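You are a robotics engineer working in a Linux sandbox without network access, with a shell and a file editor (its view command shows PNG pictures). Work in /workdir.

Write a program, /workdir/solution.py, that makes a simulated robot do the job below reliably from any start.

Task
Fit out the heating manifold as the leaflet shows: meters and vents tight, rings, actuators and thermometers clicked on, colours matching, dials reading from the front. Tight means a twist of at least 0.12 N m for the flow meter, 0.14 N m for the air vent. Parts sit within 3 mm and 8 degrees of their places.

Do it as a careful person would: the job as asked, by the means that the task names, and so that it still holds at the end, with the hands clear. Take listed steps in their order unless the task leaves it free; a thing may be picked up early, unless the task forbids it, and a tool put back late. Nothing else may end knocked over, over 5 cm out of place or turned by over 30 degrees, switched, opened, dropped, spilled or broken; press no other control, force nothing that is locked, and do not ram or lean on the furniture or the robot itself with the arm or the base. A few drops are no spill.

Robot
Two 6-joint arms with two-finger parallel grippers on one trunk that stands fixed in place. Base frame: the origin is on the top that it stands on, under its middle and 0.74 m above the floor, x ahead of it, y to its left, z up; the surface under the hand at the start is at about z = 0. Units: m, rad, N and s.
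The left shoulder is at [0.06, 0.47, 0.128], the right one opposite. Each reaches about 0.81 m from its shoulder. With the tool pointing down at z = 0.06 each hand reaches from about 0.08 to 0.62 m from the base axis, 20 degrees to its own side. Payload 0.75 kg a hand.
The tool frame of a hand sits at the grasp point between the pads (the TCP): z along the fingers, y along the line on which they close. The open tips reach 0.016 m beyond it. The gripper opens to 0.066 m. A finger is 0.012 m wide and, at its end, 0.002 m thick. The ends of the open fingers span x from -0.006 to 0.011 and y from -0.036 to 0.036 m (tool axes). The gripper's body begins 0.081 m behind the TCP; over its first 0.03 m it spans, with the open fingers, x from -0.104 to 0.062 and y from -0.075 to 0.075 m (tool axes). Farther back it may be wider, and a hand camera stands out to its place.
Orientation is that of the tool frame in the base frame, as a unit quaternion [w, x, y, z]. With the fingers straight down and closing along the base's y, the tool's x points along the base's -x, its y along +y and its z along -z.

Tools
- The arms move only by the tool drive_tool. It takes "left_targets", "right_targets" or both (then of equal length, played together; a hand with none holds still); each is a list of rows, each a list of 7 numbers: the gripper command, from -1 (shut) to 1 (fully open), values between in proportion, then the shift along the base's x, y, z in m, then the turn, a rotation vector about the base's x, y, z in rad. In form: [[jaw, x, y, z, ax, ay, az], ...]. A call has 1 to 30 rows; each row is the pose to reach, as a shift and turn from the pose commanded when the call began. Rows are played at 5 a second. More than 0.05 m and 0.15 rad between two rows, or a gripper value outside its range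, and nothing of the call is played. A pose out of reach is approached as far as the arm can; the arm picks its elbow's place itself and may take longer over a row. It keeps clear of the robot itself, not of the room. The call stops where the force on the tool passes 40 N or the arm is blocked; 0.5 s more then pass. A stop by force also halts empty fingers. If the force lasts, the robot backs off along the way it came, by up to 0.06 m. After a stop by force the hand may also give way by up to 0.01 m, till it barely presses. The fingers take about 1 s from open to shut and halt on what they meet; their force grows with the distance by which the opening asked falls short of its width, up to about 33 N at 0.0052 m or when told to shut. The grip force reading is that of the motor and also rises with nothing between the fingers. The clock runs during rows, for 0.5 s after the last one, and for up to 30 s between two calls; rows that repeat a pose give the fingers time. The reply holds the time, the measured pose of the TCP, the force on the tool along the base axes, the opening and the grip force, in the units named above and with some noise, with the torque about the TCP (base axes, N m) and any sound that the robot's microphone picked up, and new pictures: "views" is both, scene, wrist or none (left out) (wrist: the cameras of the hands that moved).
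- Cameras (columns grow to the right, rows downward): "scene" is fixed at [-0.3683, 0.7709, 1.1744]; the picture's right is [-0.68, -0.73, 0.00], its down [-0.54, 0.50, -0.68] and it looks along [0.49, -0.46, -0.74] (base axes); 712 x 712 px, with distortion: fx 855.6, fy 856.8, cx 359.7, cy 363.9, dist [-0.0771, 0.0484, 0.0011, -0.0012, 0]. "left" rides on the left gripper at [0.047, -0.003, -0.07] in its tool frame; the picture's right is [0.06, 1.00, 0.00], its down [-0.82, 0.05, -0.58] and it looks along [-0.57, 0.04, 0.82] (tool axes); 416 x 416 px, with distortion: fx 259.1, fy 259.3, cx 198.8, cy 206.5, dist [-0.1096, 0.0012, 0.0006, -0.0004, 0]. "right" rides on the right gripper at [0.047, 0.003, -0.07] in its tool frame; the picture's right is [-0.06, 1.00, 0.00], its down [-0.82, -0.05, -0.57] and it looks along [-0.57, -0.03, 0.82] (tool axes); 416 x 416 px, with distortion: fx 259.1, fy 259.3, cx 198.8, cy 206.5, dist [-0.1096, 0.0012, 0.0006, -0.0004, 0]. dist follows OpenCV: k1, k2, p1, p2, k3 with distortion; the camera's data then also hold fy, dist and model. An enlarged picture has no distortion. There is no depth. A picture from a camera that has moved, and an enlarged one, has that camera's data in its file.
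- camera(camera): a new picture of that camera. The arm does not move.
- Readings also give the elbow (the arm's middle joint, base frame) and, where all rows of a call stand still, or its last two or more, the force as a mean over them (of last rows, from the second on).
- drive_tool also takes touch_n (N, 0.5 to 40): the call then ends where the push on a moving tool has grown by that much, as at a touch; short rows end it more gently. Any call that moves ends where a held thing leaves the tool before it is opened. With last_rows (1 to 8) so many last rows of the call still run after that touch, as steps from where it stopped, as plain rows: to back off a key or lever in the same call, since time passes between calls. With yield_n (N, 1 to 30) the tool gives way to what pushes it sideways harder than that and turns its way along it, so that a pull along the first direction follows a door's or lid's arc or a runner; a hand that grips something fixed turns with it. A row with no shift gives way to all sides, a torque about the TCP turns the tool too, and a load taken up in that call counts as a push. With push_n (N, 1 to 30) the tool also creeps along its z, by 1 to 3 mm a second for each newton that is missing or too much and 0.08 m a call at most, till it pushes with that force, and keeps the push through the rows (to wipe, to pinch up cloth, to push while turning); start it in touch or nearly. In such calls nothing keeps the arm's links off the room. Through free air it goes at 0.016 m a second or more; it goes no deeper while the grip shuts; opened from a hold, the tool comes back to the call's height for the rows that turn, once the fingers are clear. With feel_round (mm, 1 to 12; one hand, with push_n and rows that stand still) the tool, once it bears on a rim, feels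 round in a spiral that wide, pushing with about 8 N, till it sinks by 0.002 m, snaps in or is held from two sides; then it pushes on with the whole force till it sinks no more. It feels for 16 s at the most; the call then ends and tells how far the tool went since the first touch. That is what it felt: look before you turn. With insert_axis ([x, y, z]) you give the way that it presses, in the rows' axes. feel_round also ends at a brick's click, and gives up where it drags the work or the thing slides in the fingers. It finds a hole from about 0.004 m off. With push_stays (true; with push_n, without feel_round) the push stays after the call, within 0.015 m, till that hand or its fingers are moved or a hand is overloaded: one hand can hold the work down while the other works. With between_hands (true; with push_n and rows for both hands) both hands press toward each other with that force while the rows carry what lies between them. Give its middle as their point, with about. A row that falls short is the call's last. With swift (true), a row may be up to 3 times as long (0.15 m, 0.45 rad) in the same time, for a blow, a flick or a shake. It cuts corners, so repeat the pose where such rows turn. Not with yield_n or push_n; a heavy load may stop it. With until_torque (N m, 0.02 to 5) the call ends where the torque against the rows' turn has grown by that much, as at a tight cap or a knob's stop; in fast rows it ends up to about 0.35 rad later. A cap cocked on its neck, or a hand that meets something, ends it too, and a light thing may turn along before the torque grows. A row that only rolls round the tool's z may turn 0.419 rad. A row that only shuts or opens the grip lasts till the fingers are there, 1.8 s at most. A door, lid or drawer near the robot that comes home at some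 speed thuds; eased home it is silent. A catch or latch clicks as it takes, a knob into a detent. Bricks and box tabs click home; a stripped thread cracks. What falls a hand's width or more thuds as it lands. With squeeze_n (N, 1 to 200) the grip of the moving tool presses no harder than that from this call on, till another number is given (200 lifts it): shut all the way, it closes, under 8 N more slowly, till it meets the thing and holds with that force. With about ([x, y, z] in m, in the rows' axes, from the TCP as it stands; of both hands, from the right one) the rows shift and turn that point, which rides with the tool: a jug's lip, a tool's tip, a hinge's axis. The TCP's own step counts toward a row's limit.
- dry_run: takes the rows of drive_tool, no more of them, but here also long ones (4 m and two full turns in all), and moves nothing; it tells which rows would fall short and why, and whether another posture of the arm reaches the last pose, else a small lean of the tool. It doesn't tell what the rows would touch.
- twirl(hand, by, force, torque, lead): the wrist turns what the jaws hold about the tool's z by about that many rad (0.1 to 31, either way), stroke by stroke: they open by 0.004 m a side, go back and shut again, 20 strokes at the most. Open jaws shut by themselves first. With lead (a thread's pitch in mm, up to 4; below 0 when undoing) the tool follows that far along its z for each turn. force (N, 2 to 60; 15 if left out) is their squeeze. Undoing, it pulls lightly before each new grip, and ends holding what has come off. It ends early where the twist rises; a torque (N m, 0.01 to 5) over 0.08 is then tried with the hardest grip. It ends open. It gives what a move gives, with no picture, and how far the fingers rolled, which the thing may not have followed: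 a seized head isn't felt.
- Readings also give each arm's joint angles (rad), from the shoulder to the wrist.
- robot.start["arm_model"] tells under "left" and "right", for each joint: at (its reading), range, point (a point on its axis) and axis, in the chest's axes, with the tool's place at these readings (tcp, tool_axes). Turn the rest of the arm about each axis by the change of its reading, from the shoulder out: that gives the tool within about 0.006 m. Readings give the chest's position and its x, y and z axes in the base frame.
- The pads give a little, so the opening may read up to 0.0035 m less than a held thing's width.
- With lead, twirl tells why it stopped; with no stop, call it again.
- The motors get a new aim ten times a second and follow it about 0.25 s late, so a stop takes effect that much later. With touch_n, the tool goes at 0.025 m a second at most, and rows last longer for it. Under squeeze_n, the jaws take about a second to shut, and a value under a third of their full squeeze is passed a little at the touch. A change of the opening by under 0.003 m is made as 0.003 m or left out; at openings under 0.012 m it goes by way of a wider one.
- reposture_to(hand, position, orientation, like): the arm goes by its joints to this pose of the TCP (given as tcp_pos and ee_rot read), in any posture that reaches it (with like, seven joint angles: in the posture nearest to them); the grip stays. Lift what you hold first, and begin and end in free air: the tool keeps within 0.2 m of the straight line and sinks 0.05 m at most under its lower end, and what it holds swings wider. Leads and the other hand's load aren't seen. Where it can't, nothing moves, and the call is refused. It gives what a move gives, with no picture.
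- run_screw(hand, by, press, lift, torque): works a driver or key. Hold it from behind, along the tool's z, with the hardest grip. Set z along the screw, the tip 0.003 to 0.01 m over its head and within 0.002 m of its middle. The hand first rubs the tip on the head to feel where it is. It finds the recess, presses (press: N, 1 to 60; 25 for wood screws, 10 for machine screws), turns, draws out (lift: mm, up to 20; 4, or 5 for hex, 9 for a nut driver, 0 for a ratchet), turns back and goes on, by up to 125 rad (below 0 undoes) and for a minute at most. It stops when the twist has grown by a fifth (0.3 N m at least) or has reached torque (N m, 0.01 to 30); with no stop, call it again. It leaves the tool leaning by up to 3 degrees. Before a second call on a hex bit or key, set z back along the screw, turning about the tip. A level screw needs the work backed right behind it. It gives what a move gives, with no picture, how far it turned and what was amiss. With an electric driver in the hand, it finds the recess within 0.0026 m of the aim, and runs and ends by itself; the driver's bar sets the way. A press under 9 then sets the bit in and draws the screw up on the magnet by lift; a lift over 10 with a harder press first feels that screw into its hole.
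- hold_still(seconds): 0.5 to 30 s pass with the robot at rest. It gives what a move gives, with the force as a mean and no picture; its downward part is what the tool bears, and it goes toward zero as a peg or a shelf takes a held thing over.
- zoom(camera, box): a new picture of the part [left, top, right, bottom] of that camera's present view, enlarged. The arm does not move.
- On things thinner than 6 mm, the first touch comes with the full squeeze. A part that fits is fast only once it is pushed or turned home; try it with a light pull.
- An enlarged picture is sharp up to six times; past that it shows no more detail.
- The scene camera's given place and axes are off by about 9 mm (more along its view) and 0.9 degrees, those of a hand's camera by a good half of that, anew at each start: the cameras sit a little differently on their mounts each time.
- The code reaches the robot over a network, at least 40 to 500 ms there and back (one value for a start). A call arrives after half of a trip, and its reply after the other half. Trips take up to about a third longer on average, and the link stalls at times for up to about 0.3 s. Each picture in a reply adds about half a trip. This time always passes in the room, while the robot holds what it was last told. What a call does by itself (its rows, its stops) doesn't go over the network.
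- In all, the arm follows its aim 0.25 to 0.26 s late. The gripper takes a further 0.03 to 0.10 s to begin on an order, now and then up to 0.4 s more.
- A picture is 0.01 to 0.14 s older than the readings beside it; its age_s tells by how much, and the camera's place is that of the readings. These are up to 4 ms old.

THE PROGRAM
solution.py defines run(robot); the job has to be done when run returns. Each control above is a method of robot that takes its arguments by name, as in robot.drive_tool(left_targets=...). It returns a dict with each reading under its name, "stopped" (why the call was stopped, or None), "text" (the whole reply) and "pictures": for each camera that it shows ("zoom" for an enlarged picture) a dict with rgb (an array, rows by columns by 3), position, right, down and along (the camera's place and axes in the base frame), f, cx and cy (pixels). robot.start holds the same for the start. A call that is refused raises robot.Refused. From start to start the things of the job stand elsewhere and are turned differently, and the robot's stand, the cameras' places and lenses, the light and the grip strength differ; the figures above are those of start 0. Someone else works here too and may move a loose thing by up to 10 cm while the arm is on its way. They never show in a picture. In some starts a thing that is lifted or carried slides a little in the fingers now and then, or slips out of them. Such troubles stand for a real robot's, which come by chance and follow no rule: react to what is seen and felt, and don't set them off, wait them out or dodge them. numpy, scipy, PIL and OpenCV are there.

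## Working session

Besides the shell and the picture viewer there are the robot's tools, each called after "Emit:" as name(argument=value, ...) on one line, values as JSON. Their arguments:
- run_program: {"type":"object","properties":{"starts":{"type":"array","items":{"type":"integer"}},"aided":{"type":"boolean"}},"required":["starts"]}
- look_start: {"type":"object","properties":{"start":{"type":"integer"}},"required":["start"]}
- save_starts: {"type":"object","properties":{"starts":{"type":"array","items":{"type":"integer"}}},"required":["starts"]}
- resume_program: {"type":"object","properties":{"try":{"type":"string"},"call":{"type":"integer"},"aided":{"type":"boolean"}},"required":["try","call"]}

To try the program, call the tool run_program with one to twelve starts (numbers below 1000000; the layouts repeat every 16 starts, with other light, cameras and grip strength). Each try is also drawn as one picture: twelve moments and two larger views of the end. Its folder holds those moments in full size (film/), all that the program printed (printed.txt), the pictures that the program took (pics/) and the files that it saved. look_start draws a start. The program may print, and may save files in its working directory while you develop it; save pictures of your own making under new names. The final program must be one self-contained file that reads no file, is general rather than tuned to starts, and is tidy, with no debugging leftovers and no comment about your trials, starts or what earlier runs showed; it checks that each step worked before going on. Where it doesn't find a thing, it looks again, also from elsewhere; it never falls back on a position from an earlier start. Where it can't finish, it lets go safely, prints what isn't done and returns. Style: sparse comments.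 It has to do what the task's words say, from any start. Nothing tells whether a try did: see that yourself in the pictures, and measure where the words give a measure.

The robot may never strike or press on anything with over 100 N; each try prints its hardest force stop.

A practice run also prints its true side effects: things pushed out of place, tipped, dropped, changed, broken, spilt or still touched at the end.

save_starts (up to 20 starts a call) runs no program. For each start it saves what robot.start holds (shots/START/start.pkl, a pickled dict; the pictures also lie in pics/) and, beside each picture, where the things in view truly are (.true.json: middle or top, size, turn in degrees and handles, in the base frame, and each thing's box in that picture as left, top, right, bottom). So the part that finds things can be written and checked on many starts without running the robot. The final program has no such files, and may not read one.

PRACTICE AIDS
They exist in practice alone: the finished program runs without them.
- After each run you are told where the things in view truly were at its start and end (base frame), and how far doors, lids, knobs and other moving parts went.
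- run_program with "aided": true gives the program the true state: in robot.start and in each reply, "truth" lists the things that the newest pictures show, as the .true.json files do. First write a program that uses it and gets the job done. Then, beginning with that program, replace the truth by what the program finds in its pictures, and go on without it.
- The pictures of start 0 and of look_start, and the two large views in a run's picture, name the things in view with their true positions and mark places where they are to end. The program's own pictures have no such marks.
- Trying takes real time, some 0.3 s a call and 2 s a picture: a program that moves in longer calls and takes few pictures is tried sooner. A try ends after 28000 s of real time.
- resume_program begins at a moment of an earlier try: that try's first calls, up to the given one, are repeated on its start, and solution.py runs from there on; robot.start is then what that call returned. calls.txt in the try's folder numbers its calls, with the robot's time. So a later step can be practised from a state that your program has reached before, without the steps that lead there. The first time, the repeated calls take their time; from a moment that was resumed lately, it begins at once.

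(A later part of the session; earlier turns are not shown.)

```bash
cd /workdir; cat src/a_geom.py src/b_fit.py
```

```text
import itertools
import re

import numpy as np
import cv2
from scipy import ndimage
from scipy.optimize import linear_sum_assignment
from scipy.spatial import ConvexHull
from scipy.spatial.transform import Rotation

MM = 0.001
EX, EY, EZ = np.eye(3)
DOWN = np.diag([-1.0, 1.0, -1.0])


# ---------------------------------------------------------------- geometry

def rot(v):
    return cv2.Rodrigues(np.array(v, float))[0]


def rotvec(R):
    return Rotation.from_matrix(R).as_rotvec()


def norm(v):
    return float(np.linalg.norm(v))


def unit(v):
    return np.asarray(v, float) / max(norm(v), 1e-12)


def wrap(a):
    return (a + np.pi) % (2 * np.pi) - np.pi


def swing(a, b):
    """The smallest rotation vector that turns direction a into b."""
    axis = np.cross(a, b)
    return unit(axis) * np.arctan2(norm(axis), np.dot(a, b))


def heading(v):
    return float(np.arctan2(v[1], v[0]))


class Pose:
    def __init__(self, p=(0, 0, 0), R=None):
        self.p = np.array(p, float)
        self.R = np.eye(3) if R is None else np.array(R, float)

    def __mul__(self, other):
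        return Pose(self(other.p), self.R @ other.R)

    def __call__(self, points):
        return np.asarray(points, float) @ self.R.T + self.p

    def inv(self):
        return Pose(-self.p @ self.R, self.R.T)

    def moved(self, shift, turn=(0, 0, 0)):
        return Pose(self.p + shift, rot(turn) @ self.R)

    def minus(self, other):
        return np.r_[self.p - other.p, rotvec(self.R @ other.R.T)]

    @property
    def axis(self):
        return self.R[:, 2]

    @property
    def yaw(self):
        return heading(self.R[:, 0])


class View:
    """A picture with its lens and the pose of its camera."""

    def __init__(self, picture):
        u, _, v = np.linalg.svd(np.array([picture[k] for k in ("right", "down", "along")], float).T)
        self.given = self.pose = Pose(picture["position"], u @ v)
        self.f = np.array([picture["f"], picture.get("fy", picture["f"])], float)
        self.c = np.array([picture["cx"], picture["cy"]], float)
        self.dist = np.array(picture.get("dist", [0] * 5), float)
        self.rgb = np.asarray(picture["rgb"])
        self.image = self.rgb.astype(np.float32)
        self.size = np.array(self.rgb.shape[1::-1])
        self.blocked = np.zeros(self.rgb.shape[:2], bool)
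        self.tones = balanced(features(cv2.GaussianBlur(self.image, (0, 0), 0.8)))

    def pixel(self, local):
        depth = np.maximum(local[..., 2], 1e-4)
        x, y = local[..., 0] / depth, local[..., 1] / depth
        r = np.minimum(x * x + y * y, 2.5)
        k1, k2, p1, p2, k3 = self.dist
        g = 1 + r * (k1 + r * (k2 + r * k3))
        return np.stack([x * g + 2 * p1 * x * y + p2 * (r + 2 * x * x),
                         y * g + p1 * (r + 2 * y * y) + 2 * p2 * x * y], -1) * self.f + self.c

    def project(self, points):
        return self.pixel((np.asarray(points, float) - self.pose.p) @ self.pose.R)

    def rays(self, uv):
        uv = np.asarray(uv, float)
        local = np.concatenate([(uv - self.c) / self.f, np.ones(uv.shape[:-1] + (1,))], -1)
        for _ in range(12 if self.dist.any() else 0):
            local[..., :2] += 1.15 * (uv - self.pixel(local)) / self.f
        return local @ self.pose.R.T / np.linalg.norm(local, axis=-1, keepdims=True)

    def on_level(self, uv, z):
        d = self.rays(uv)
        return self.pose.p + d * ((z - self.pose.p[2]) / np.minimum(d[..., 2], -1e-3))[..., None]

    def inside(self, uv, margin=0):
        return np.all((uv >= margin) & (uv <= self.size - 1 - margin), -1)

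    def free(self, uv, margin=2):
        ij = np.clip(np.round(uv).astype(int), 0, self.size - 1)
        return self.inside(uv, margin) & ~self.blocked[ij[..., 1], ij[..., 0]]

    def sample(self, uv, image=None):
        image = self.image if image is None else image
        flat = uv.reshape(-1, 2)
        at = [flat[:, 1], flat[:, 0]]
        planes = [ndimage.map_coordinates(image[..., k], at, order=1, mode="nearest")
                  for k in range(image.shape[2])]
        return np.stack(planes, -1).reshape(uv.shape[:-1] + (-1,))


# ---------------------------------------------------------------- solids

class Lathe:
    """A turned solid; its profile is a chain of (radius, height) in mm."""

    def __init__(self, stuff, profile, at=(0, 0)):
        self.stuff = STUFF.index(stuff)
        self.profile = np.array(profile, float) * MM
        self.at = np.array([at[0], at[1], 0]) * MM
        low, high = self.profile[:, 1].min(), self.profile[:, 1].max()
        self.middle = self.at + EZ * (low + high) / 2
        self.girth, self.half = self.profile[:, 0].max(), (high - low) / 2
        self.radius = np.hypot(self.girth, self.half)
        self.corners = np.array([(*xy, z) for r, z in self.profile for xy in polygon(r, 8, self.at[:2])])

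    def distance(self, points):
        off = points - self.middle
        return np.maximum(np.hypot(off[:, 0], off[:, 1]) - self.girth, np.abs(off[:, 2]) - self.half)

    def cast(self, eye, d):
        o = eye - self.at
        best = np.full(len(d), np.inf)
        dd, od, oo = d[:, 0] ** 2 + d[:, 1] ** 2, d[:, :2] @ o[:2], o[:2] @ o[:2]
        for (r0, z0), (r1, z1) in zip(self.profile, self.profile[1:]):
            if abs(z1 - z0) < 1e-9:
                t = (z0 - o[2]) / d[:, 2]
                rr = oo + t * (2 * od + t * dd)
                best = np.where((t > 0) & (t < best) & ((rr - r0 * r0) * (rr - r1 * r1) <= 0), t, best)
                continue
            k = (r1 - r0) / (z1 - z0)
            r = r0 + k * (o[2] - z0)
            a, b = dd - (k * d[:, 2]) ** 2, od - r * k * d[:, 2]
            root = np.sqrt(b * b - a * (oo - r * r))
            for t in ((-b - root) / a, (-b + root) / a):
                z = o[2] + t * d[:, 2]
                best = np.where((t > 0) & (t < best) & ((z - z0) * (z - z1) <= 0), t, best)
        return best

    def curves(self, eye, spacing):
        for r, z in self.profile:
            if r > 0:
                a = np.linspace(0, 2 * np.pi, int(2 * np.pi * r / spacing) + 6, endpoint=False)
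                c, s = np.cos(a), np.sin(a)
                yield self.at + np.c_[r * c, r * s, z + 0 * a], np.c_[-s, c, 0 * a]
        o = eye - self.at
        for (r0, z0), (r1, z1) in zip(self.profile, self.profile[1:]):
            if abs(z1 - z0) > 1.5 * spacing:
                cos = (r0 + (r1 - r0) / (z1 - z0) * (o[2] - z0)) / max(np.hypot(o[0], o[1]), 1e-9)
                if abs(cos) < 1:
                    for a in np.arctan2(o[1], o[0]) + np.array([-1, 1]) * np.arccos(cos):
                        out = np.array([np.cos(a), np.sin(a), 0])
                        yield segment(self.at + r0 * out + z0 * EZ, self.at + r1 * out + z1 * EZ, spacing)


class Hull:
    """The convex hull of some corners (mm); without edges it only hides other things."""

    def __init__(self, stuff, corners, edges=True):
        self.stuff = STUFF.index(stuff)
        self.corners = np.array(corners, float) * MM
        hull = ConvexHull(self.corners)
        self.planes = np.unique(hull.equations.round(9), axis=0)
        self.edges = sorted({tuple(np.sort(np.delete(hull.simplices[a], k)))
                             for a, around in enumerate(hull.neighbors) for k, b in enumerate(around)
                             if edges and hull.equations[a, :3] @ hull.equations[b, :3] < 0.9999})
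        self.middle = self.corners.mean(0)
        self.radius = np.linalg.norm(self.corners - self.middle, axis=1).max()

    def distance(self, points):
        return (self.planes[:, :3] @ points.T + self.planes[:, 3:]).max(0)

    def cast(self, eye, d):
        rate = d @ self.planes[:, :3].T
        t = -(self.planes[:, :3] @ eye + self.planes[:, 3]) / rate
        enter, leave = np.where(rate < 0, t, -np.inf).max(1), np.where(rate > 0, t, np.inf).min(1)
        return np.where((enter <= leave) & (enter > 0), enter, np.inf)

    def curves(self, eye, spacing):
        for a, b in self.edges:
            if norm(self.corners[a] - self.corners[b]) > spacing:
                yield segment(self.corners[a], self.corners[b], spacing)


def segment(a, b, spacing):
    n = int(norm(b - a) / spacing + 0.37) + 1
    return a + np.outer((np.arange(n) + 0.5) / n, b - a), np.tile(unit(b - a), (n, 1))


def prism(stuff, outline, low, high, edges=True, order=(0, 1, 2)):
    corners = np.array([(a, b, z) for a, b in outline for z in (low, high)])
    return Hull(stuff, corners[:, order], edges)


def box(stuff, x0, x1, y0, y1, z0, z1, edges=True):
    return prism(stuff, [(x0, y0), (x1, y0), (x1, y1), (x0, y1)], z0, z1, edges)


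def polygon(radius, sides, at=(0, 0), phase=0.0):
    a = phase + 2 * np.pi * np.arange(sides) / sides
    return np.c_[np.cos(a), np.sin(a)] * radius + at


def skin(solid, spacing):
    """Points all over a convex solid."""
    weights = np.array([(a, b, 16 - a - b) for a in range(17) for b in range(17 - a)]) / 16
    points = (weights @ solid.corners[ConvexHull(solid.corners).simplices]).reshape(-1, 3)
    return np.r_[solid.corners, points[np.unique(np.round(points / spacing), axis=0, return_index=True)[1]]]


def cast(bodies, eye, rays):
    """Distance to the first surface along each ray, its stuff and its body (-1: the table)."""
    with np.errstate(all="ignore"):
        depth = np.full(len(rays), 9.0)
        stuff = np.full(len(rays), STUFF.index("wood"))
        owner = np.full(len(rays), -1)
        for index, (solids, pose) in enumerate(bodies):
            o, d = pose.inv()(eye), rays @ pose.R
            for solid in solids:
                to = solid.middle - o
                near = np.flatnonzero((d @ to) ** 2 >= to @ to - solid.radius ** 2)
                if len(near):
                    t = solid.cast(o, d[near])
                    first = t < depth[near]
                    near = near[first]
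                    depth[near], stuff[near], owner[near] = t[first], solid.stuff, index
    return depth, stuff, owner


# ---------------------------------------------------------------- fitting solids to pictures

# Usual colour of each stuff, and the spread of its log brightness, red/green and green/blue.
COLOURS = {
    "wood": ((108, 76, 53), (0.30, 0.05, 0.08)),
    "plate": ((180, 174, 166), (0.28, 0.04, 0.05)),
    "steel": ((125, 115, 105), (0.45, 0.06, 0.10)),
    "brass": ((125, 90, 36), (0.45, 0.08, 0.16)),
    "black": ((25, 23, 22), (0.35, 0.06, 0.08)),
    "red": ((165, 38, 35), (0.30, 0.18, 0.11)),
    "blue": ((55, 95, 160), (0.30, 0.14, 0.12)),
    "yellow": ((200, 172, 55), (0.25, 0.05, 0.25)),
    "green": ((55, 125, 68), (0.30, 0.20, 0.16)),
    "orange": ((205, 110, 48), (0.25, 0.13, 0.22)),
    "purple": ((98, 62, 135), (0.28, 0.12, 0.20)),
    "white": ((172, 163, 150), (0.28, 0.04, 0.05)),
    "grey": ((108, 106, 103), (0.40, 0.04, 0.05)),
    "tray": ((150, 113, 63), (0.22, 0.05, 0.08)),
    "glass": ((112, 101, 90), (0.35, 0.07, 0.09)),
    "dial": ((235, 232, 230), (0.12, 0.04, 0.04)),
    "wine": ((60, 9, 9), (0.55, 0.40, 0.10)),
    "bronze": ((110, 70, 20), (0.40, 0.16, 0.25)),
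    "other": ((100, 90, 80), (1.00, 0.30, 0.30)),
}
STUFF = list(COLOURS)


def features(rgb):
    log = np.log(np.asarray(rgb, np.float32) + 10)
    return np.stack([log.mean(-1), log[..., 0] - log[..., 1], log[..., 1] - log[..., 2]], -1)


MEAN = features([colour for colour, _ in COLOURS.values()])
SPREAD = np.array([spread for _, spread in COLOURS.values()])


def balanced(tones):
    """Takes the colour cast out of a picture's features, going by the table's wood."""
    wood = MEAN[STUFF.index("wood")]
    for window in ((1.0, 0.16, 0.22), (0.7, 0.08, 0.12)):
        near = tones[::3, ::3][np.all(np.abs(tones[::3, ::3] - wood) < window, -1)]
        if len(near) > 300:
            tones = tones - (np.median(near, 0) - wood) * (0.6, 1, 1)
    return tones


class Patch:
    """The colours at some pixels, set against what the known bodies would show there."""

    def __init__(self, view, bodies, uv):
        u, v = np.clip(np.round(uv).astype(int), 0, view.size - 1).T
        self.eye, self.rays, self.seen = view.pose.p, view.rays(uv), view.free(uv, 0)
        self.depth, self.stuff, self.owner = cast(bodies, self.eye, self.rays)
        self.oddness = np.sum(((view.tones[v, u][:, None] - MEAN) / SPREAD) ** 2, -1)
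        self.misfit = np.minimum(self.oddness, 30) / 2 + np.log(SPREAD).sum(1)

    def gain(self, body):
        """How much better a body explains the colours: in all, for each pixel, and the share of it in sight."""
        depth, stuff, owner = cast([body], self.eye, self.rays)
        shown = np.flatnonzero((owner == 0) & (depth < self.depth) & self.seen)
        gains = np.clip(self.misfit[shown, self.stuff[shown]] - self.misfit[shown, stuff[shown]], -3, 3)
        return gains.sum(), gains.sum() / max(len(shown), 1), len(shown) / max(np.sum(owner == 0), 1)


def patch_around(view, bodies, point, radius, steps=40):
    reach = np.linspace(-1, 1, steps) * 1.25 * radius * view.f[0] / max((point - view.pose.p) @ view.pose.axis, 0.03)
    return Patch(view, bodies, view.project(point) + np.stack(np.meshgrid(reach, reach), -1).reshape(-1, 2))


class Outline:
    """The points where the chosen bodies show a clean edge between two stuffs."""

    def __init__(self, view, bodies, chosen, step=3.0, gap=2.0, margin=3):
        eye = view.pose.p
        points, tangents, source = [], [], []
        for k in chosen:
            solids, pose = bodies[k]
            local = pose.inv()(eye)
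            for solid in solids:
                spacing = step * norm(local - solid.middle) / view.f[0]
                for p, t in solid.curves(local, spacing):
                    points.append(pose(p))
                    tangents.append(t @ pose.R.T)
                    source.append(np.full(len(p), k))
        points, tangents, source = map(np.concatenate, (points, tangents, source))
        uv = view.project(points)
        along = view.project(points + 1e-5 * tangents) - uv
        length = np.linalg.norm(along, axis=1)
        normal = np.c_[along[:, 1], -along[:, 0]] / np.maximum(length, 1e-12)[:, None]
        ahead = (points - eye) @ view.pose.axis > 0.5 * np.linalg.norm(points - eye, axis=1)
        keep = np.flatnonzero(ahead & (length > 1e-9) & (view.free(uv, margin) if margin > 0
                                                         else view.inside(uv, margin)))

        def both_sides(width):
            probes = np.r_[uv[keep] - width * normal[keep], uv[keep] + width * normal[keep]]
            return [a.reshape(2, -1) for a in cast(bodies, eye, view.rays(probes))]

        depth, stuff, _ = both_sides(0.08)
        miss = np.abs(depth.min(0) - np.linalg.norm(points[keep] - eye, axis=1))
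        good = (stuff[0] != stuff[1]) & (miss < 0.002 + 0.01 * depth.min(0))
        keep, stuff = keep[good], stuff[:, good]
        change = MEAN[stuff[1]] - MEAN[stuff[0]]
        weight = change / (SPREAD[stuff[0]] ** 2 + SPREAD[stuff[1]] ** 2)
        contrast = np.sum(weight * change, 1)
        good = (both_sides(gap)[1] == stuff).all(0) & (contrast > 3)
        keep = keep[good]
        self.points, self.normal, self.source = points[keep], normal[keep], source[keep]
        self.stuff = stuff[:, good]
        self.weight = weight[good] / contrast[good, None]

    def __len__(self):
        return len(self.points)

    def measure(self, view, uv, reach):
        """How far along its normal each edge lies in the picture, and how strong it is (1: as expected)."""
        s = np.arange(-int(2 * reach) - 5, int(2 * reach) + 6) / 2
        rgb = view.sample(uv[:, None] + s[None, :, None] * self.normal[:, None])
        level = ndimage.gaussian_filter1d(np.einsum("nsk,nk->ns", features(rgb), self.weight), 1.0, axis=1)
        rise = level[:, 8:-2] - level[:, 2:-8]
        best = (np.minimum(rise, 0.9) + 0.1 * rise - 0.2 * (s[5:-5] / reach) ** 2).argmax(1)
        row = np.arange(len(best))
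        window = rgb[row[:, None], best[:, None] + np.arange(11)]
        before = window[:, :2].mean(1)
        change = window[:, -2:].mean(1) - before
        share = np.einsum("nsk,nk->ns", window - before[:, None], change)
        share = np.clip(share / np.maximum((change ** 2).sum(1), 1)[:, None], 0, 1)
        return s[best + 5] + (0.5 - share[:, 1:-1].mean(1)) * 4.5, rise[row, best]


class Fit:
    """Moves some bodies together, about a pivot, until their outline lies on the picture's edges.

    freedom has one row (shift, turn) for each way in which they may move, one sigma long.
    """

    def __init__(self, view, bodies, chosen, pivot, freedom, step=3.0):
        self.view, self.bodies, self.chosen, self.step = view, bodies, list(chosen), step
        self.pivot, self.freedom = np.array(pivot, float), np.array(freedom, float)
        self.x = np.zeros(len(self.freedom))
        self.covariance = np.eye(len(self.x))
        self.count, self.share = 0, 0.0

    def motion(self, x=None):
        twist = (self.x if x is None else x) @ self.freedom
        R = rot(twist[3:])
        return Pose(self.pivot + twist[:3] - R @ self.pivot, R)

    def outline(self, step, **options):
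        move = self.motion()
        bodies = [(solids, move * pose if k in self.chosen else pose)
                  for k, (solids, pose) in enumerate(self.bodies)]
        edges = Outline(self.view, bodies, self.chosen, step, **options)
        edges.rest = move.inv()(edges.points)
        return edges

    def flow(self, edges):
        uv = self.view.project(self.motion()(edges.rest))
        return uv, np.stack([(self.view.project(self.motion(self.x + 1e-4 * e)(edges.rest)) - uv) / 1e-4
                             for e in np.eye(len(self.x))], -1)

    def search(self, widths=(7, 4), tries=2500):
        """Random search through the freedom, for a start that is many pixels off."""
        rng = np.random.default_rng(0)
        edges = self.outline(self.step * 1.5, margin=-15)
        if len(edges) < 8:
            return self
        some = rng.permutation(len(edges))[:260]
        uv, flow = (a[some] for a in self.flow(edges))
        normal, weight = edges.normal[some], edges.weight[some].astype(np.float32)
        metric = np.einsum("nik,nil->kl", flow, flow) / len(uv)
        trials = rng.normal(size=(tries, len(self.x))) * 1.3 - self.x
        trials[0] = 0
        size = self.view.size
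        for width in widths:
            blurred = features(cv2.GaussianBlur(self.view.image, (0, 0), width / 2.5))
            jitter = np.linalg.cholesky(np.linalg.inv(metric * len(self.x) / width ** 2 + 4 * np.eye(len(self.x))))
            for _ in range(2):
                at = uv + np.einsum("nik,tk->tni", flow, trials)
                rise, seen = 0, True
                for side in (-1, 1):
                    ij = np.round(at + side * 0.55 * width * normal).astype(np.int32)
                    u, v = np.clip(ij[..., 0], 0, size[0] - 1), np.clip(ij[..., 1], 0, size[1] - 1)
                    seen = seen & (u == ij[..., 0]) & (v == ij[..., 1]) & ~self.view.blocked[v, u]
                    rise = rise + side * np.einsum("tnk,nk->tn", blurred[v, u], weight)
                score = np.where(seen, np.clip(rise, -0.6, 0.6), 0.08).mean(1)
                score -= 0.004 * np.sum((trials + self.x) ** 2, 1)
                top = trials[np.argsort(-score)[:20]]
                children = np.repeat(top, max(tries // 80, 4), 0)
                trials = np.r_[top, children + rng.normal(size=children.shape) @ jitter.T * 0.8]
        self.x = self.x + top[0]
        return self

    def refine(self, reaches=(4, 2.5, 1.5)):
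        edges = None
        for reach in reaches:
            if edges is None or drift > 0.7:
                edges, drift = self.outline(self.step), 0.0
            self.count, self.share = 0, 0.0
            if len(edges) < 8:
                return self
            uv, flow = self.flow(edges)
            offset, strength = edges.measure(self.view, uv, reach)
            slope = np.einsum("nik,ni->nk", flow, edges.normal)
            trust = np.clip((strength - 0.15) / 0.25, 0, 1)
            change = np.zeros(len(self.x))
            for k in range(8):
                scale = max(reach * 0.7 ** k, 0.3 * reach, 0.55)
                weight = trust / (1 + ((offset - slope @ change) / scale) ** 2) ** 2 / 0.8 ** 2
                normal = slope.T @ (slope * weight[:, None]) + np.eye(len(self.x))
                change = np.linalg.solve(normal, slope.T @ (weight * offset) - self.x)
            self.x = self.x + change
            drift += np.abs(slope @ change).mean()
            self.edges, self.covariance = edges, np.linalg.inv(normal)
            self.hits = (strength > 0.22) & (np.abs(offset - slope @ change) < 0.9)
            self.count, self.share = int(self.hits.sum()), float(self.hits.mean())
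        return self


def freedom(shift, turn=(0, 0, 0), frame=None):
    """Rows of a Fit's freedom from the sigmas along and about the axes of a frame."""
    frame = np.eye(3) if frame is None else frame
    sigmas = np.r_[np.broadcast_to(shift, 3), np.broadcast_to(turn, 3)]
    return (np.kron(np.eye(2), frame.T) * sigmas[:, None])[sigmas > 0]
```

```bash
cd /workdir; cat src/c_models.py src/d_arm.py
```

```text
# ---------------------------------------------------------------- the things (sizes in mm)

ROW = 42.5
STATIONS = (82.5, 27.5, -27.5, -82.5)
WELL_Y, VENT_Y = 140, -138
ROOMS = ("yellow", "green", "orange", "purple")


def manifold_solids(rooms=ROOMS):
    """Origin on the table between the bars; x towards the supply bar, y towards the ball valves."""
    solids = [box("plate", -97.5, 77.5, -179.8, 210.2, 0, 4)]
    for y, colour in zip(STATIONS, rooms):
        solids += [
            box(colour, -94.3, -76.6, y - 22.9, y + 22.9, 4, 4.2),
            Lathe("brass", [(12.1, 58), (12.1, 69.3), (11.3, 70.1), (0, 70.1)], (ROW, y)),
            prism("brass", polygon(16.3, 6, (-ROW, y)), 58, 61),
            Lathe("brass", [(12.9, 61), (12.9, 72.3), (11.4, 73.8), (5, 73.8), (5, 78), (1.5, 79),
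                            (1.5, 84), (0, 84)], (-ROW, y))]
        solids += [prism("brass", polygon(10.2, 6, (x, y)), 8.5, 25) for x in (-ROW, ROW)]
    for x, colour in ((-ROW, "blue"), (ROW, "red")):
        section = [(x + a * u, 41.5 + b * v) for a in (-1, 1) for b in (-1, 1)
                   for u, v in ((17.5, 14.5), (15.5, 16.5))]
        solids += [
            prism("steel", section, -159, 164, False, (0, 2, 1)),
            Lathe("brass", [(11.4, 58), (11.4, 69.2), (10.6, 70), (0, 70)], (x, VENT_Y)),
            Lathe("brass", [(8.6, 58), (8.6, 81.8), (8, 82.4), (0, 82.4)], (x, WELL_Y)),
            box(colour, x - 19.3, x + 19.3, 181.6, 192.9, 65.5, 70.9),
            prism("brass", polygon(14.2, 6, (x, 42.3)), -167.7, -159, order=(0, 2, 1)),
            prism("brass", polygon(14.6, 8, (x, 42.3)), 164, 204.8, order=(0, 2, 1))]
        solids += [box("black", x - 19.3, x + 19.3, y - 7, y + 7, 4, 25) for y in (-111.2, 113)]
    return solids


TRAY = [box("tray", -55, 55, -105, 105, 0, 28)]
TRAY_TOP = 28 * MM
SLOTS = [np.array([x, 53 * (k - 1.5), 0]) * MM for x in (-30, 30) for k in range(4)]
EASEL = [prism("plate", [(0, 2), (3, 1), (151, 257), (148, 258)], -210, 210, order=(0, 2, 1)),
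         box("plate", 0, 192, -210, 210, 0, 2)]
EASEL_BULK = [prism("other", [(-3, 0), (148, 260), (195, 0)], -212, 212, False, (0, 2, 1))]
TRUNK = [prism("other", polygon(60, 12), 0, 110, False), prism("other", polygon(34, 8), 110, 900, False)]
ARM_BASE = [prism("other", polygon(108, 8, phase=np.pi / 8), 0, 14, False),
            prism("other", polygon(68, 12), 14, 175, False)]


class Kind:
    """A sort of part, upright on its origin.

    grip is the height of the fingertips and width their distance. Its mark is the stuff by which it is
    spotted and that stuff's height. stem is how deep it stands in the tray, and tilts are the ways in which
    it can rest on the table. rim, entered and seat are the heights of its origin on the manifold where it
    meets its place, where it stops sliding in, and where it ends. A push fit is pressed with the fingers
    at the distance press.
    """

    def __init__(self, name, solids, count, mark, tilts, height, grip, width, rim, entered, seat, stem=0, press=0):
        self.name, self.solids, self.count, self.tilts = name, solids, count, np.radians(tilts)
        self.stuff, self.mark = STUFF.index(mark[0]), mark[1] * MM
        self.height, self.grip, self.width = height * MM, grip * MM, width * MM
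        self.rim, self.entered, self.seat = rim * MM, entered * MM, seat * MM
        self.stem, self.press = stem * MM, press * MM
        self.threaded, self.dial = bool(stem and not press), bool(stem and press)
        self.corners = np.concatenate([solid.corners for solid in solids])
        self.radius = np.hypot(self.height, self.width) / 2
        self.side = self.tilts[self.tilts > 0][0]
        self.top = self.corners[np.hypot(*self.corners[:, :2].T) > self.press / 2, 2].max()

    def resting(self, R, level=0.0):
        """The height of its origin when it rests on a level, turned that way."""
        return level - (self.corners @ R[2]).min()


def hoop(outer, inner, bore, radius, low, high):
    return [Lathe(outer, [(bore, low), (radius, low), (radius, high), (bore, high)]),
            Lathe(inner, [(bore, high), (bore, low)])]


METER = Kind("flow meter", [
    Lathe("bronze", [(0, 0), (7.5, 0), (7.5, 10)]),
    Lathe("black", [(7.5, 10), (12.3, 10), (12.3, 23.8), (6.8, 23.8)]),
    Lathe("glass", [(6.8, 23.8), (6.8, 62), (4.8, 64), (0, 64)])],
    4, ("black", 19), (0, 94), height=64, grip=14, width=25, rim=70, entered=66, seat=60, stem=10)
VENT = Kind("air vent", [
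    Lathe("bronze", [(0, 0), (7, 0), (7, 10), (11.3, 10), (11.3, 15), (13.6, 15.5), (13.6, 49.7), (13.2, 50.7),
                     (4.1, 50.7)]),
    Lathe("black", [(4.1, 50.7), (4.1, 58), (0, 58)])],
    2, ("bronze", 36), (0, 90), height=58, grip=30, width=28, rim=70, entered=64, seat=60, stem=10)
COLLAR = Kind("lock collar", hoop("red", "wine", 7.8, 12.2, 0.7, 11.5),
              4, ("red", 8), (0, 90), height=12, grip=3, width=25, rim=124, entered=84, seat=84)
RING = Kind("adapter ring", hoop("grey", "black", 13.45, 17.6, 1, 10.9),
            4, ("grey", 9), (0, 90), height=12, grip=3, width=35, rim=74, entered=64, seat=62, press=29)
ACTUATORS = {colour: Kind(colour + " actuator", [
    Lathe("white", [(18.5, 0), (21, 0), (21, 42)]), Lathe("black", [(18.5, 0), (18.5, 8), (0, 8)]),
    Lathe(colour, [(21, 42), (21, 46.6), (17.5, 50), (8, 50)]), Lathe("white", [(8, 50), (8, 51.6), (0, 51.6)])],
    1, (colour, 47), (0, 90, 180), height=52, grip=28, width=42, rim=74, entered=68, seat=66, press=24)
    for colour in ROOMS}
THERMOMETERS = {colour: Kind(colour + " thermometer", [
    Lathe("steel", [(0, 0), (3, 0), (3, 21)]), Lathe("dial", [(17.3, 33.8), (0, 33.8)]),
    Lathe(colour, [(3, 21), (19.4, 21), (19.4, 32.8), (18.4, 33.8), (17.3, 33.8)])],
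    1, (colour, 28), (52, 90, 180), height=34, grip=24, width=39, rim=82.4, entered=74, seat=61.4, stem=21, press=32)
    for colour in ("red", "blue")}
KINDS = [METER, VENT, COLLAR, RING, *ACTUATORS.values(), *THERMOMETERS.values()]


def finger_solids(side):
    """One finger in the tool's axes, measured from its tip's inner face."""
    tip = [(8.7, 0, 16.9), (-1.5, 0, 16.8), (-27.4, 7.15, -55), (18.5, 6.4, -36), (18.9, 24.5, -36),
           (-20.6, 24.5, -36)]
    knuckle = [(x, y, z) for y in (5, 34) for x, z in ((19, -35), (27, -42), (31, -54), (31, -75), (-30, -75),
                                                        (-29, -55))]
    return [Hull("black", np.array(tip) * (1, side, 1)), Hull("black", np.array(knuckle) * (1, side, 1), False)]


TIP = 16.5 * MM
FINGERS = {side: finger_solids(side) for side in (-1, 1)}
FINGER_SKIN = np.concatenate([skin(solid, spacing * MM) for solid, spacing in zip(
    FINGERS[1] + [box("black", -6, 11, 0, 3, 8, 16.5)], (9, 12, 6))])
PALM_SKIN = np.concatenate([skin(box("black", -104, 62, -75, 75, -86, -81), 13 * MM),
                            skin(box("black", -104, 62, -75, 75, -150, -110), 45 * MM),
                            skin(box("black", 30, 62, -20, 20, -81, -62), 14 * MM)])


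def hand_skin(opening):
    finger = FINGER_SKIN + EY * opening / 2
    return np.r_[finger, finger * (1, -1, 1), PALM_SKIN]


# ---------------------------------------------------------------- the arms

JOINTS = (0, 1, 3, 4, 5, 6)
OPEN = 0.066
# Prior of the calibration: joint offsets, camera mount (shift, turn), base (shift, turn).
CALIBRATION = np.r_[0.015, 0.012, 0.015, 0.055, 0.04, 0.055, [0.005] * 3, [0.007] * 3,
                    0.022, 0.022, 0.005, 0.004, 0.004, 0.012]
BAND = np.array([0.0042, 0.002, 0.003, 0.0015, 0.001, 0.005])
STIFFNESS = np.array([60, 265, 227, 20, 70, 20])
READING_NOISE = np.r_[[0.00025] * 3, [0.0012] * 3]


class Mishap(Exception):
    """Something did not go as planned; the step has to look again."""


def floats(values):
    return [float(v) for v in values]


def about(point, v):
    R = rot(v)
    return Pose(point - R @ point, R)


class Chain:
    """Kinematics of one arm as its motors see it."""

    def __init__(self, model, chest):
        self.axes, self.points, whole = [], [], Pose(chest)
        for j in JOINTS:
            axis, point = np.array(model["axis"][j]), np.array(model["point"][j])
            self.axes.append(whole.R @ unit(axis))
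            self.points.append(whole(point))
            whole = whole * about(point, -unit(axis) * model["at"][j])
        self.tool = whole * Pose(model["tcp"], np.array(model["tool_axes"]).T)
        self.tool.R = rot(rotvec(self.tool.R))
        self.limits = np.array([model["range"][j] for j in JOINTS])
        self.shoulder, self.elbow, self.wrist = self.points[1], self.points[2], self.points[4]
        self.upper, self.fore = norm(self.elbow - self.shoulder), norm(self.wrist - self.elbow)
        self.wrist_in_tool = self.tool.inv()(self.wrist)

    def forward(self, q):
        """The tool's pose, and each joint's axis and a point on it."""
        whole, axes, points = Pose(), [], []
        for axis, point, angle in zip(self.axes, self.points, q):
            axes.append(whole.R @ axis)
            points.append(whole(point))
            whole = whole * about(point, axis * angle)
        return whole * self.tool, np.array(axes), np.array(points)

    def pose(self, q):
        return self.forward(q)[0]

    def jacobian(self, q, point=None):
        tool, axes, points = self.forward(q)
        return np.r_[np.cross(axes, (tool.p if point is None else point) - points).T, axes.T]

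    def inverse(self, pose, polish=2):
        """Elbow-up joint angles for a pose, and how far the wrist is from full stretch."""
        def elevation(v):
            return np.arctan2(v[2], v[0])

        to = pose(self.wrist_in_tool) - self.shoulder
        slack = self.upper + self.fore - norm(to)
        span = np.clip(norm(to), 0.05, self.upper + self.fore - 1e-4)
        upper = np.arctan2(to[2], np.hypot(*to[:2])) + np.arccos(
            (self.upper ** 2 + span ** 2 - self.fore ** 2) / (2 * self.upper * span))
        bend = np.arccos((span ** 2 - self.upper ** 2 - self.fore ** 2) / (2 * self.upper * self.fore))
        q = np.zeros(6)
        q[0] = np.arctan2(to[1], to[0]) * self.axes[0][2]
        q[1] = elevation(self.elbow - self.shoulder) - upper
        q[2] = wrap(elevation(self.wrist - self.elbow) - (upper - bend) - q[1])
        rest = self.pose(q).R.T @ pose.R
        roll, pitch = self.tool.R.T @ self.axes[3], self.tool.R.T @ self.axes[4]
        frame = np.c_[roll, pitch, np.cross(roll, pitch)]
        q[3:] = Rotation.from_matrix(frame.T @ rest @ frame).as_euler("XYX")
        q[5] *= np.sign(self.axes[3] @ self.axes[5])
        for _ in range(polish if slack > 0.002 else 0):
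            q += np.linalg.lstsq(self.jacobian(q), pose.minus(self.pose(q)), rcond=1e-3)[0]
        return q, slack


class Arm:
    """An arm that learns from its camera where its hand truly is, and allows for its joints' friction."""

    def __init__(self, robot, name):
        self.robot, self.name = robot, name
        self.chain = Chain(robot.start["arm_model"][name], robot.start["chest position"])
        self.forget()
        self.lean = np.zeros(6)
        self.jaw = 1.0
        self.held = self.hold = None
        self.target = None
        self.sounds = ""
        self.read(robot.start)
        self.aim = self.reading.R
        self.mount = self.reading.inv() * View(robot.start["pictures"][name]).given

    def read(self, reply):
        w, x, y, z = reply[self.name + "_ee_rot"]
        self.reading = Pose(reply[self.name + "_tcp_pos"], Rotation.from_quat([x, y, z, w]).as_matrix())
        self.q = self.chain.inverse(self.reading)[0]
        self.width = reply[self.name + "_gripper_width"]
        self.force = np.array(reply[self.name + "_ft_force"])
        self.torque = np.array(reply[self.name + "_ft_torque"])
        self.sounds += str(reply.get("heard") or "")

    # ---- where the hand truly is

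    def forget(self):
        self.error, self.error_covariance = np.zeros(18), np.diag(CALIBRATION ** 2)
        self.sightings, self.local = [], np.zeros(3)

    def base(self):
        return Pose(self.error[12:15] + self.local) * about(self.chain.shoulder, self.error[15:])

    @property
    def shoulder(self):
        return self.chain.shoulder + self.error[12:15]

    def true_pose(self, q):
        return self.base() * self.chain.pose(q + self.error[:6])

    @property
    def pose(self):
        return self.true_pose(self.q)

    @property
    def true_mount(self):
        return self.mount.moved(self.error[6:9], self.error[9:12])

    def joints_for(self, pose, polish=2):
        q, slack = self.chain.inverse(self.base().inv() * pose, polish)
        return q - self.error[:6], slack

    def allows(self, q):
        inside = np.all((q > self.chain.limits[:, 0] + 0.05) & (q < self.chain.limits[:, 1] - 0.05))
        return inside and abs(q[3]) < 1.5 and q[4] > 0.25

    def reaches(self, pose, spare=0.007):
        q, slack = self.joints_for(pose, 0)
        return slack > spare and self.allows(q)

    def within_reach(self, pose):
        """The pose, with the fingers swung outwards as far as the arm needs to get there."""
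        sideways = unit(np.cross(pose.p - self.shoulder, EZ))
        for angle in np.arange(0, 1.0, 0.01):
            swung = pose.moved(0, sideways * angle)
            if norm(swung(self.chain.wrist_in_tool) - self.shoulder) < self.chain.upper + self.chain.fore - 0.004:
                if swung.p[2] < 0.06 or self.joints_for(swung, 0)[0][4] < self.chain.limits[4, 1] - 0.04:
                    break
        return swung

    def camera_model(self, q):
        """The camera's pose and its derivative by the calibration; for q None, in the tool's frame."""
        slope = np.zeros((6, 18))
        if q is None:
            slope[:, 6:12] = np.eye(6)
            return self.true_mount, slope
        tool = self.true_pose(q)
        camera = tool * self.true_mount
        slope[:, :6] = self.chain.jacobian(q + self.error[:6], self.base().inv()(camera.p))
        slope[:, 6:12] = np.kron(np.eye(2), tool.R)
        slope[:, 12:] = np.eye(6)
        slope[:3, 15:] = np.cross(np.eye(3), camera.p - self.chain.shoulder).T
        return camera, slope

    def calibrate(self, q, camera, covariance):
        self.sightings.append((q, camera, np.linalg.inv(covariance)))
        if len(self.sightings) > 50:
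            del self.sightings[20]
        for _ in range(4 if len(self.sightings) < 12 else 1):
            normal = np.diag(CALIBRATION ** -2)
            pull = -normal @ self.error
            for q, seen, information in self.sightings:
                expected, slope = self.camera_model(q)
                miss = seen.minus(expected)
                weight = information / (1 + (miss @ information @ miss / 40 if len(self.sightings) > 8 else 0))
                normal = normal + slope.T @ weight @ slope
                pull = pull + slope.T @ weight @ miss
            self.error_covariance = np.linalg.inv(normal)
            self.error = self.error + self.error_covariance @ pull

    def fingers(self, tool=None):
        tool = self.pose if tool is None else tool
        return [(FINGERS[side], tool * Pose(side * EY * self.width / 2)) for side in (-1, 1)]

    def look(self):
        """A picture, taken again if the hand had not come to rest."""
        for _ in range(3):
            reply = self.robot.camera(camera=self.name)
            self.sounds += str(reply.get("heard") or "")
            view = View(reply["pictures"][self.name])
            before, self.reading = self.reading, view.given * self.mount.inv()
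            if norm(self.reading.minus(before) / READING_NOISE) < 2.5:
                break
        view.q = self.q = self.chain.inverse(self.reading)[0]
        view.pose = self.camera_model(view.q)[0]
        return view

    def sight(self, view, bodies, chosen, on_hand=False, focus=None):
        """Fits bodies of known place and learns from it; what error is left at the focus is allowed for locally."""
        q, self.local = None if on_hand else view.q, np.zeros(3)
        view.pose, slope = self.camera_model(q)
        noise = np.diag(READING_NOISE ** 2) * (0.2 if on_hand else 1)
        prior = slope @ self.error_covariance @ slope.T + 9 * noise
        fit = Fit(view, bodies, chosen, view.pose.p, np.linalg.cholesky(prior).T)
        spread = np.sqrt(np.trace(prior[:3, :3])) / 0.15 + np.sqrt(np.trace(prior[3:, 3:]))
        if spread > 0.03:
            fit.search((12, 8, 4) if spread > 0.06 else (5,), 7000 if spread > 0.06 else 600)
        fit.refine((4, 3, 2, 1.5) if spread > 0.03 else (3, 1.5, 1.5))
        seen = fit.motion().inv() * view.pose
        good = fit.count > (40 if on_hand else 90) and fit.share > 0.5
        if good:
            information = np.linalg.inv(fit.covariance) - 0.999 * np.eye(6)
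            unbiased = np.linalg.solve(information, np.linalg.solve(fit.covariance, fit.x))
            covariance = fit.freedom.T @ np.linalg.inv(information) @ fit.freedom
            self.calibrate(q, fit.motion(unbiased).inv() * view.pose, 3 * covariance + noise)
            if focus is not None:
                self.local = np.clip(0.7 * (focus - (self.camera_model(q)[0] * seen.inv())(focus)), -0.002, 0.002)
        view.pose = self.camera_model(view.q)[0]
        return good

    # ---- moving

    def lag(self, q, lean):
        """How far the joints' aim lies beyond where they come to rest."""
        _, axes, points = self.chain.forward(q)
        lever = np.cross(axes, points[5] - points)[:, 2]
        return lean * (BAND + np.abs(lever) * (0, 0.018, 0.012, 0, 0, 0)) + lever * (0, 0.035, 0.03, 0, 0, 0)

    def present_aim(self):
        """The joints' aim: known from the last move if the hand bears on something, else from where it rests."""
        return self.q + self.lag(self.q, self.lean) if self.target is None else self.target

    def send(self, rows, **options):
        rows = [[self.jaw] + floats(row) for row in rows]
        reply = self.robot.drive_tool(**{self.name + "_targets": rows}, **options)
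        self.read(reply)
        stopped = reply["stopped"] or ""
        last = re.search(r"in row (\d+)", stopped)
        if "measured one" in stopped or "feel_round" in options:
            self.aim, self.target, self.lean = self.reading.R, self.q, np.zeros(6)
        else:
            self.aim = rot(rows[min(int(last[1]), len(rows)) - 1 if last else -1][4:]) @ self.aim
            self.target = None if stopped else self.target
        return stopped

    def play(self, aims, jaw=None, bearing=False, **options):
        """Sends the rows for a list of joint aims."""
        self.jaw = self.jaw if jaw is None else float(np.clip(2 * jaw / OPEN - 1, -1, 1))
        miss = rotvec(self.aim @ self.chain.pose(aims[0]).R.T)
        offset = np.r_[0, 0, 0, np.linalg.lstsq(self.chain.jacobian(aims[0])[3:, 3:], miss, rcond=0.05)[0]]
        poses = [self.chain.pose(aims[0] + offset)]
        for before, q in zip(aims, aims[1:]):
            step = self.chain.pose(q + offset).minus(poses[-1])
            count = int(max(norm(step[:3]) / 0.047, norm(step[3:]) / 0.14)) + 1
            poses += [self.chain.pose(between + offset) for between in np.linspace(before, q, count + 1)[1:]]
        self.target, stopped = aims[-1] if bearing else None, ""
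        while len(poses) > 1 and not stopped:
            rows = []
            for pose in poses[1:31]:
                row = pose.minus(poses[0])
                if rows and norm(row[3:]) > 2.6:
                    break
                rows.append(row)
            poses = poses[len(rows):]
            stopped = self.send(rows, **options)
        if stopped and not bearing:
            raise Mishap(stopped)

    def roll(self, to):
        """Turns the last joint alone."""
        by = self.q[5] - to
        count = int(abs(by) / 0.41) + 1
        self.lean[5] = -np.sign(by)
        if self.target is not None:
            self.target = self.target - by * np.eye(6)[5]
        self.send([np.r_[0, 0, 0, self.aim[:, 2] * by * (k + 1) / count] for k in range(count)])

    def anchor(self):
        """Tells the arm outright where it is, so that the way in which the tool is aimed is known."""
        aim = self.chain.pose(self.q + self.lag(self.q, 0))
        x, y, z, w = Rotation.from_matrix(aim.R).as_quat()
        self.read(self.robot.reposture_to(hand=self.name, position=floats(aim.p), orientation=floats([w, x, y, z]),
                                          like=floats(np.insert(self.q, 2, 0))))
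        self.aim, self.target, self.lean = aim.R, None, np.zeros(6)

    def way(self, corners, start=None, step=0.01):
        """Joint angles along a way from corner to corner (true poses) that bends round the shoulder."""
        way, centre = [self.q if start is None else start], self.shoulder * (1, 1, 0)
        for corner in corners:
            first, last = way[-1], self.joints_for(self.within_reach(corner))[0]
            begin = self.true_pose(first)
            a, b = begin.p - centre, corner.p - centre
            turn = wrap(heading(b) - heading(a))
            b, axis = rot(-EZ * turn) @ b, rot(-EZ * turn) @ corner.axis
            count = int(max(norm(corner.p - begin.p), abs(last[5] - first[5]) / 10, norm(axis - begin.axis) / 3) / step)
            for t in np.arange(1, count + 1) / (count + 1):
                bent = Pose(a + t * (b - a), rot(t * swing(begin.axis, axis)) @ begin.R)
                q = self.joints_for(self.within_reach(Pose(centre, rot(EZ * t * turn)) * bent), 0)[0]
                q[5] = first[5] + t * (last[5] - first[5])
                way.append(q)
            way.append(last)
        return np.array(way)

    def follow(self, corners, speed=0.04, **options):
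        """Goes along the corners at so many metres a row, easing out at the end."""
        way = self.way(corners)
        steps = [self.chain.pose(b).minus(self.chain.pose(a)) for a, b in zip(way, way[1:])]
        cost = np.r_[0, np.cumsum([max(norm(s[:3]) / speed, norm(s[3:]) / 0.125, 1e-6) for s in steps])]
        marks, rate = [cost[-1]], min(0.004 / speed, 0.5)
        while marks[-1] > 1e-9:
            marks.append(max(marks[-1] - min(rate, 0.35 + 0.5 * marks[-1]), 0))
            rate = min(2 * rate, 1)
        stops = np.array([np.interp(marks[::-1], cost, way[:, j]) for j in range(6)]).T
        aims = [self.present_aim()]
        for before, q in zip(stops, stops[1:]):
            self.lean = np.clip(self.lean + (q - before) / 0.001, -1, 1)
            aims.append(q + self.lag(q, self.lean))
        self.play(aims, **options)

    def nudge(self, goal):
        """A short move in which each joint that has to turn is taken through its dead band."""
        aims = [self.present_aim()]
        wanted = self.joints_for(goal)[0] - self.q
        turns = np.abs(wanted) > (0.0005, 0.0006, 0.0007, 0.0015, 0.0015, 0.006)
        wanted, self.lean = wanted * turns, np.where(turns, np.sign(wanted), self.lean)
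        step = self.chain.jacobian(self.q) @ wanted
        count = int(max(norm(step[:3]) / 0.006, norm(step[3:]) / 0.05)) + 1
        aims += [q + self.lag(q, self.lean) for q in np.linspace(self.q, self.q + wanted, count + 1)[1:]]
        self.play(aims + aims[-1:])

    def settle(self, goal, tolerance, point=(0, 0, TIP), tries=4):
        """Nudges until a point that rides with the tool is where the goal puts it; returns the miss."""
        goal = self.within_reach(goal)
        for left in range(tries, -1, -1):
            miss = norm((goal(point) - self.pose(point)) * (1, 1, 0.6))
            if not left or miss < tolerance and norm(goal.minus(self.pose)[3:]) < 0.02:
                return miss
            self.nudge(goal)

    def bear(self, goal, force=0.0, **options):
        """Aims at a pose near by and bears straight down there, whatever holds the hand back."""
        q = self.joints_for(goal)[0]
        loaded = q - force * self.chain.jacobian(q)[2] / STIFFNESS
        first = self.present_aim()
        self.lean = np.clip((loaded - self.q) / 0.005, -1, 1)
        last = loaded + self.lag(q, self.lean)
        count = int(norm(self.chain.pose(last).p - self.chain.pose(first).p) / 0.006) + 1
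        self.play([*np.linspace(first, last, count + 1), last], bearing=True, **options)

    def feel(self):
        """Feels round for the hole that the held thing has missed."""
        self.send([np.zeros(6)] * 5, push_n=6, feel_round=3.5, insert_axis=[0, 0, -1])

    def grip(self, opening, **options):
        self.play([self.present_aim()] * 2, opening, self.target is not None, **options)


def hand_pose(p, yaw, tilt=0.0):
    """Fingers down; yaw is the way the camera looks, and tilt swings the fingers that way."""
    return Pose(p, rot(EZ * yaw) @ rot(-EY * tilt) @ DOWN)
```

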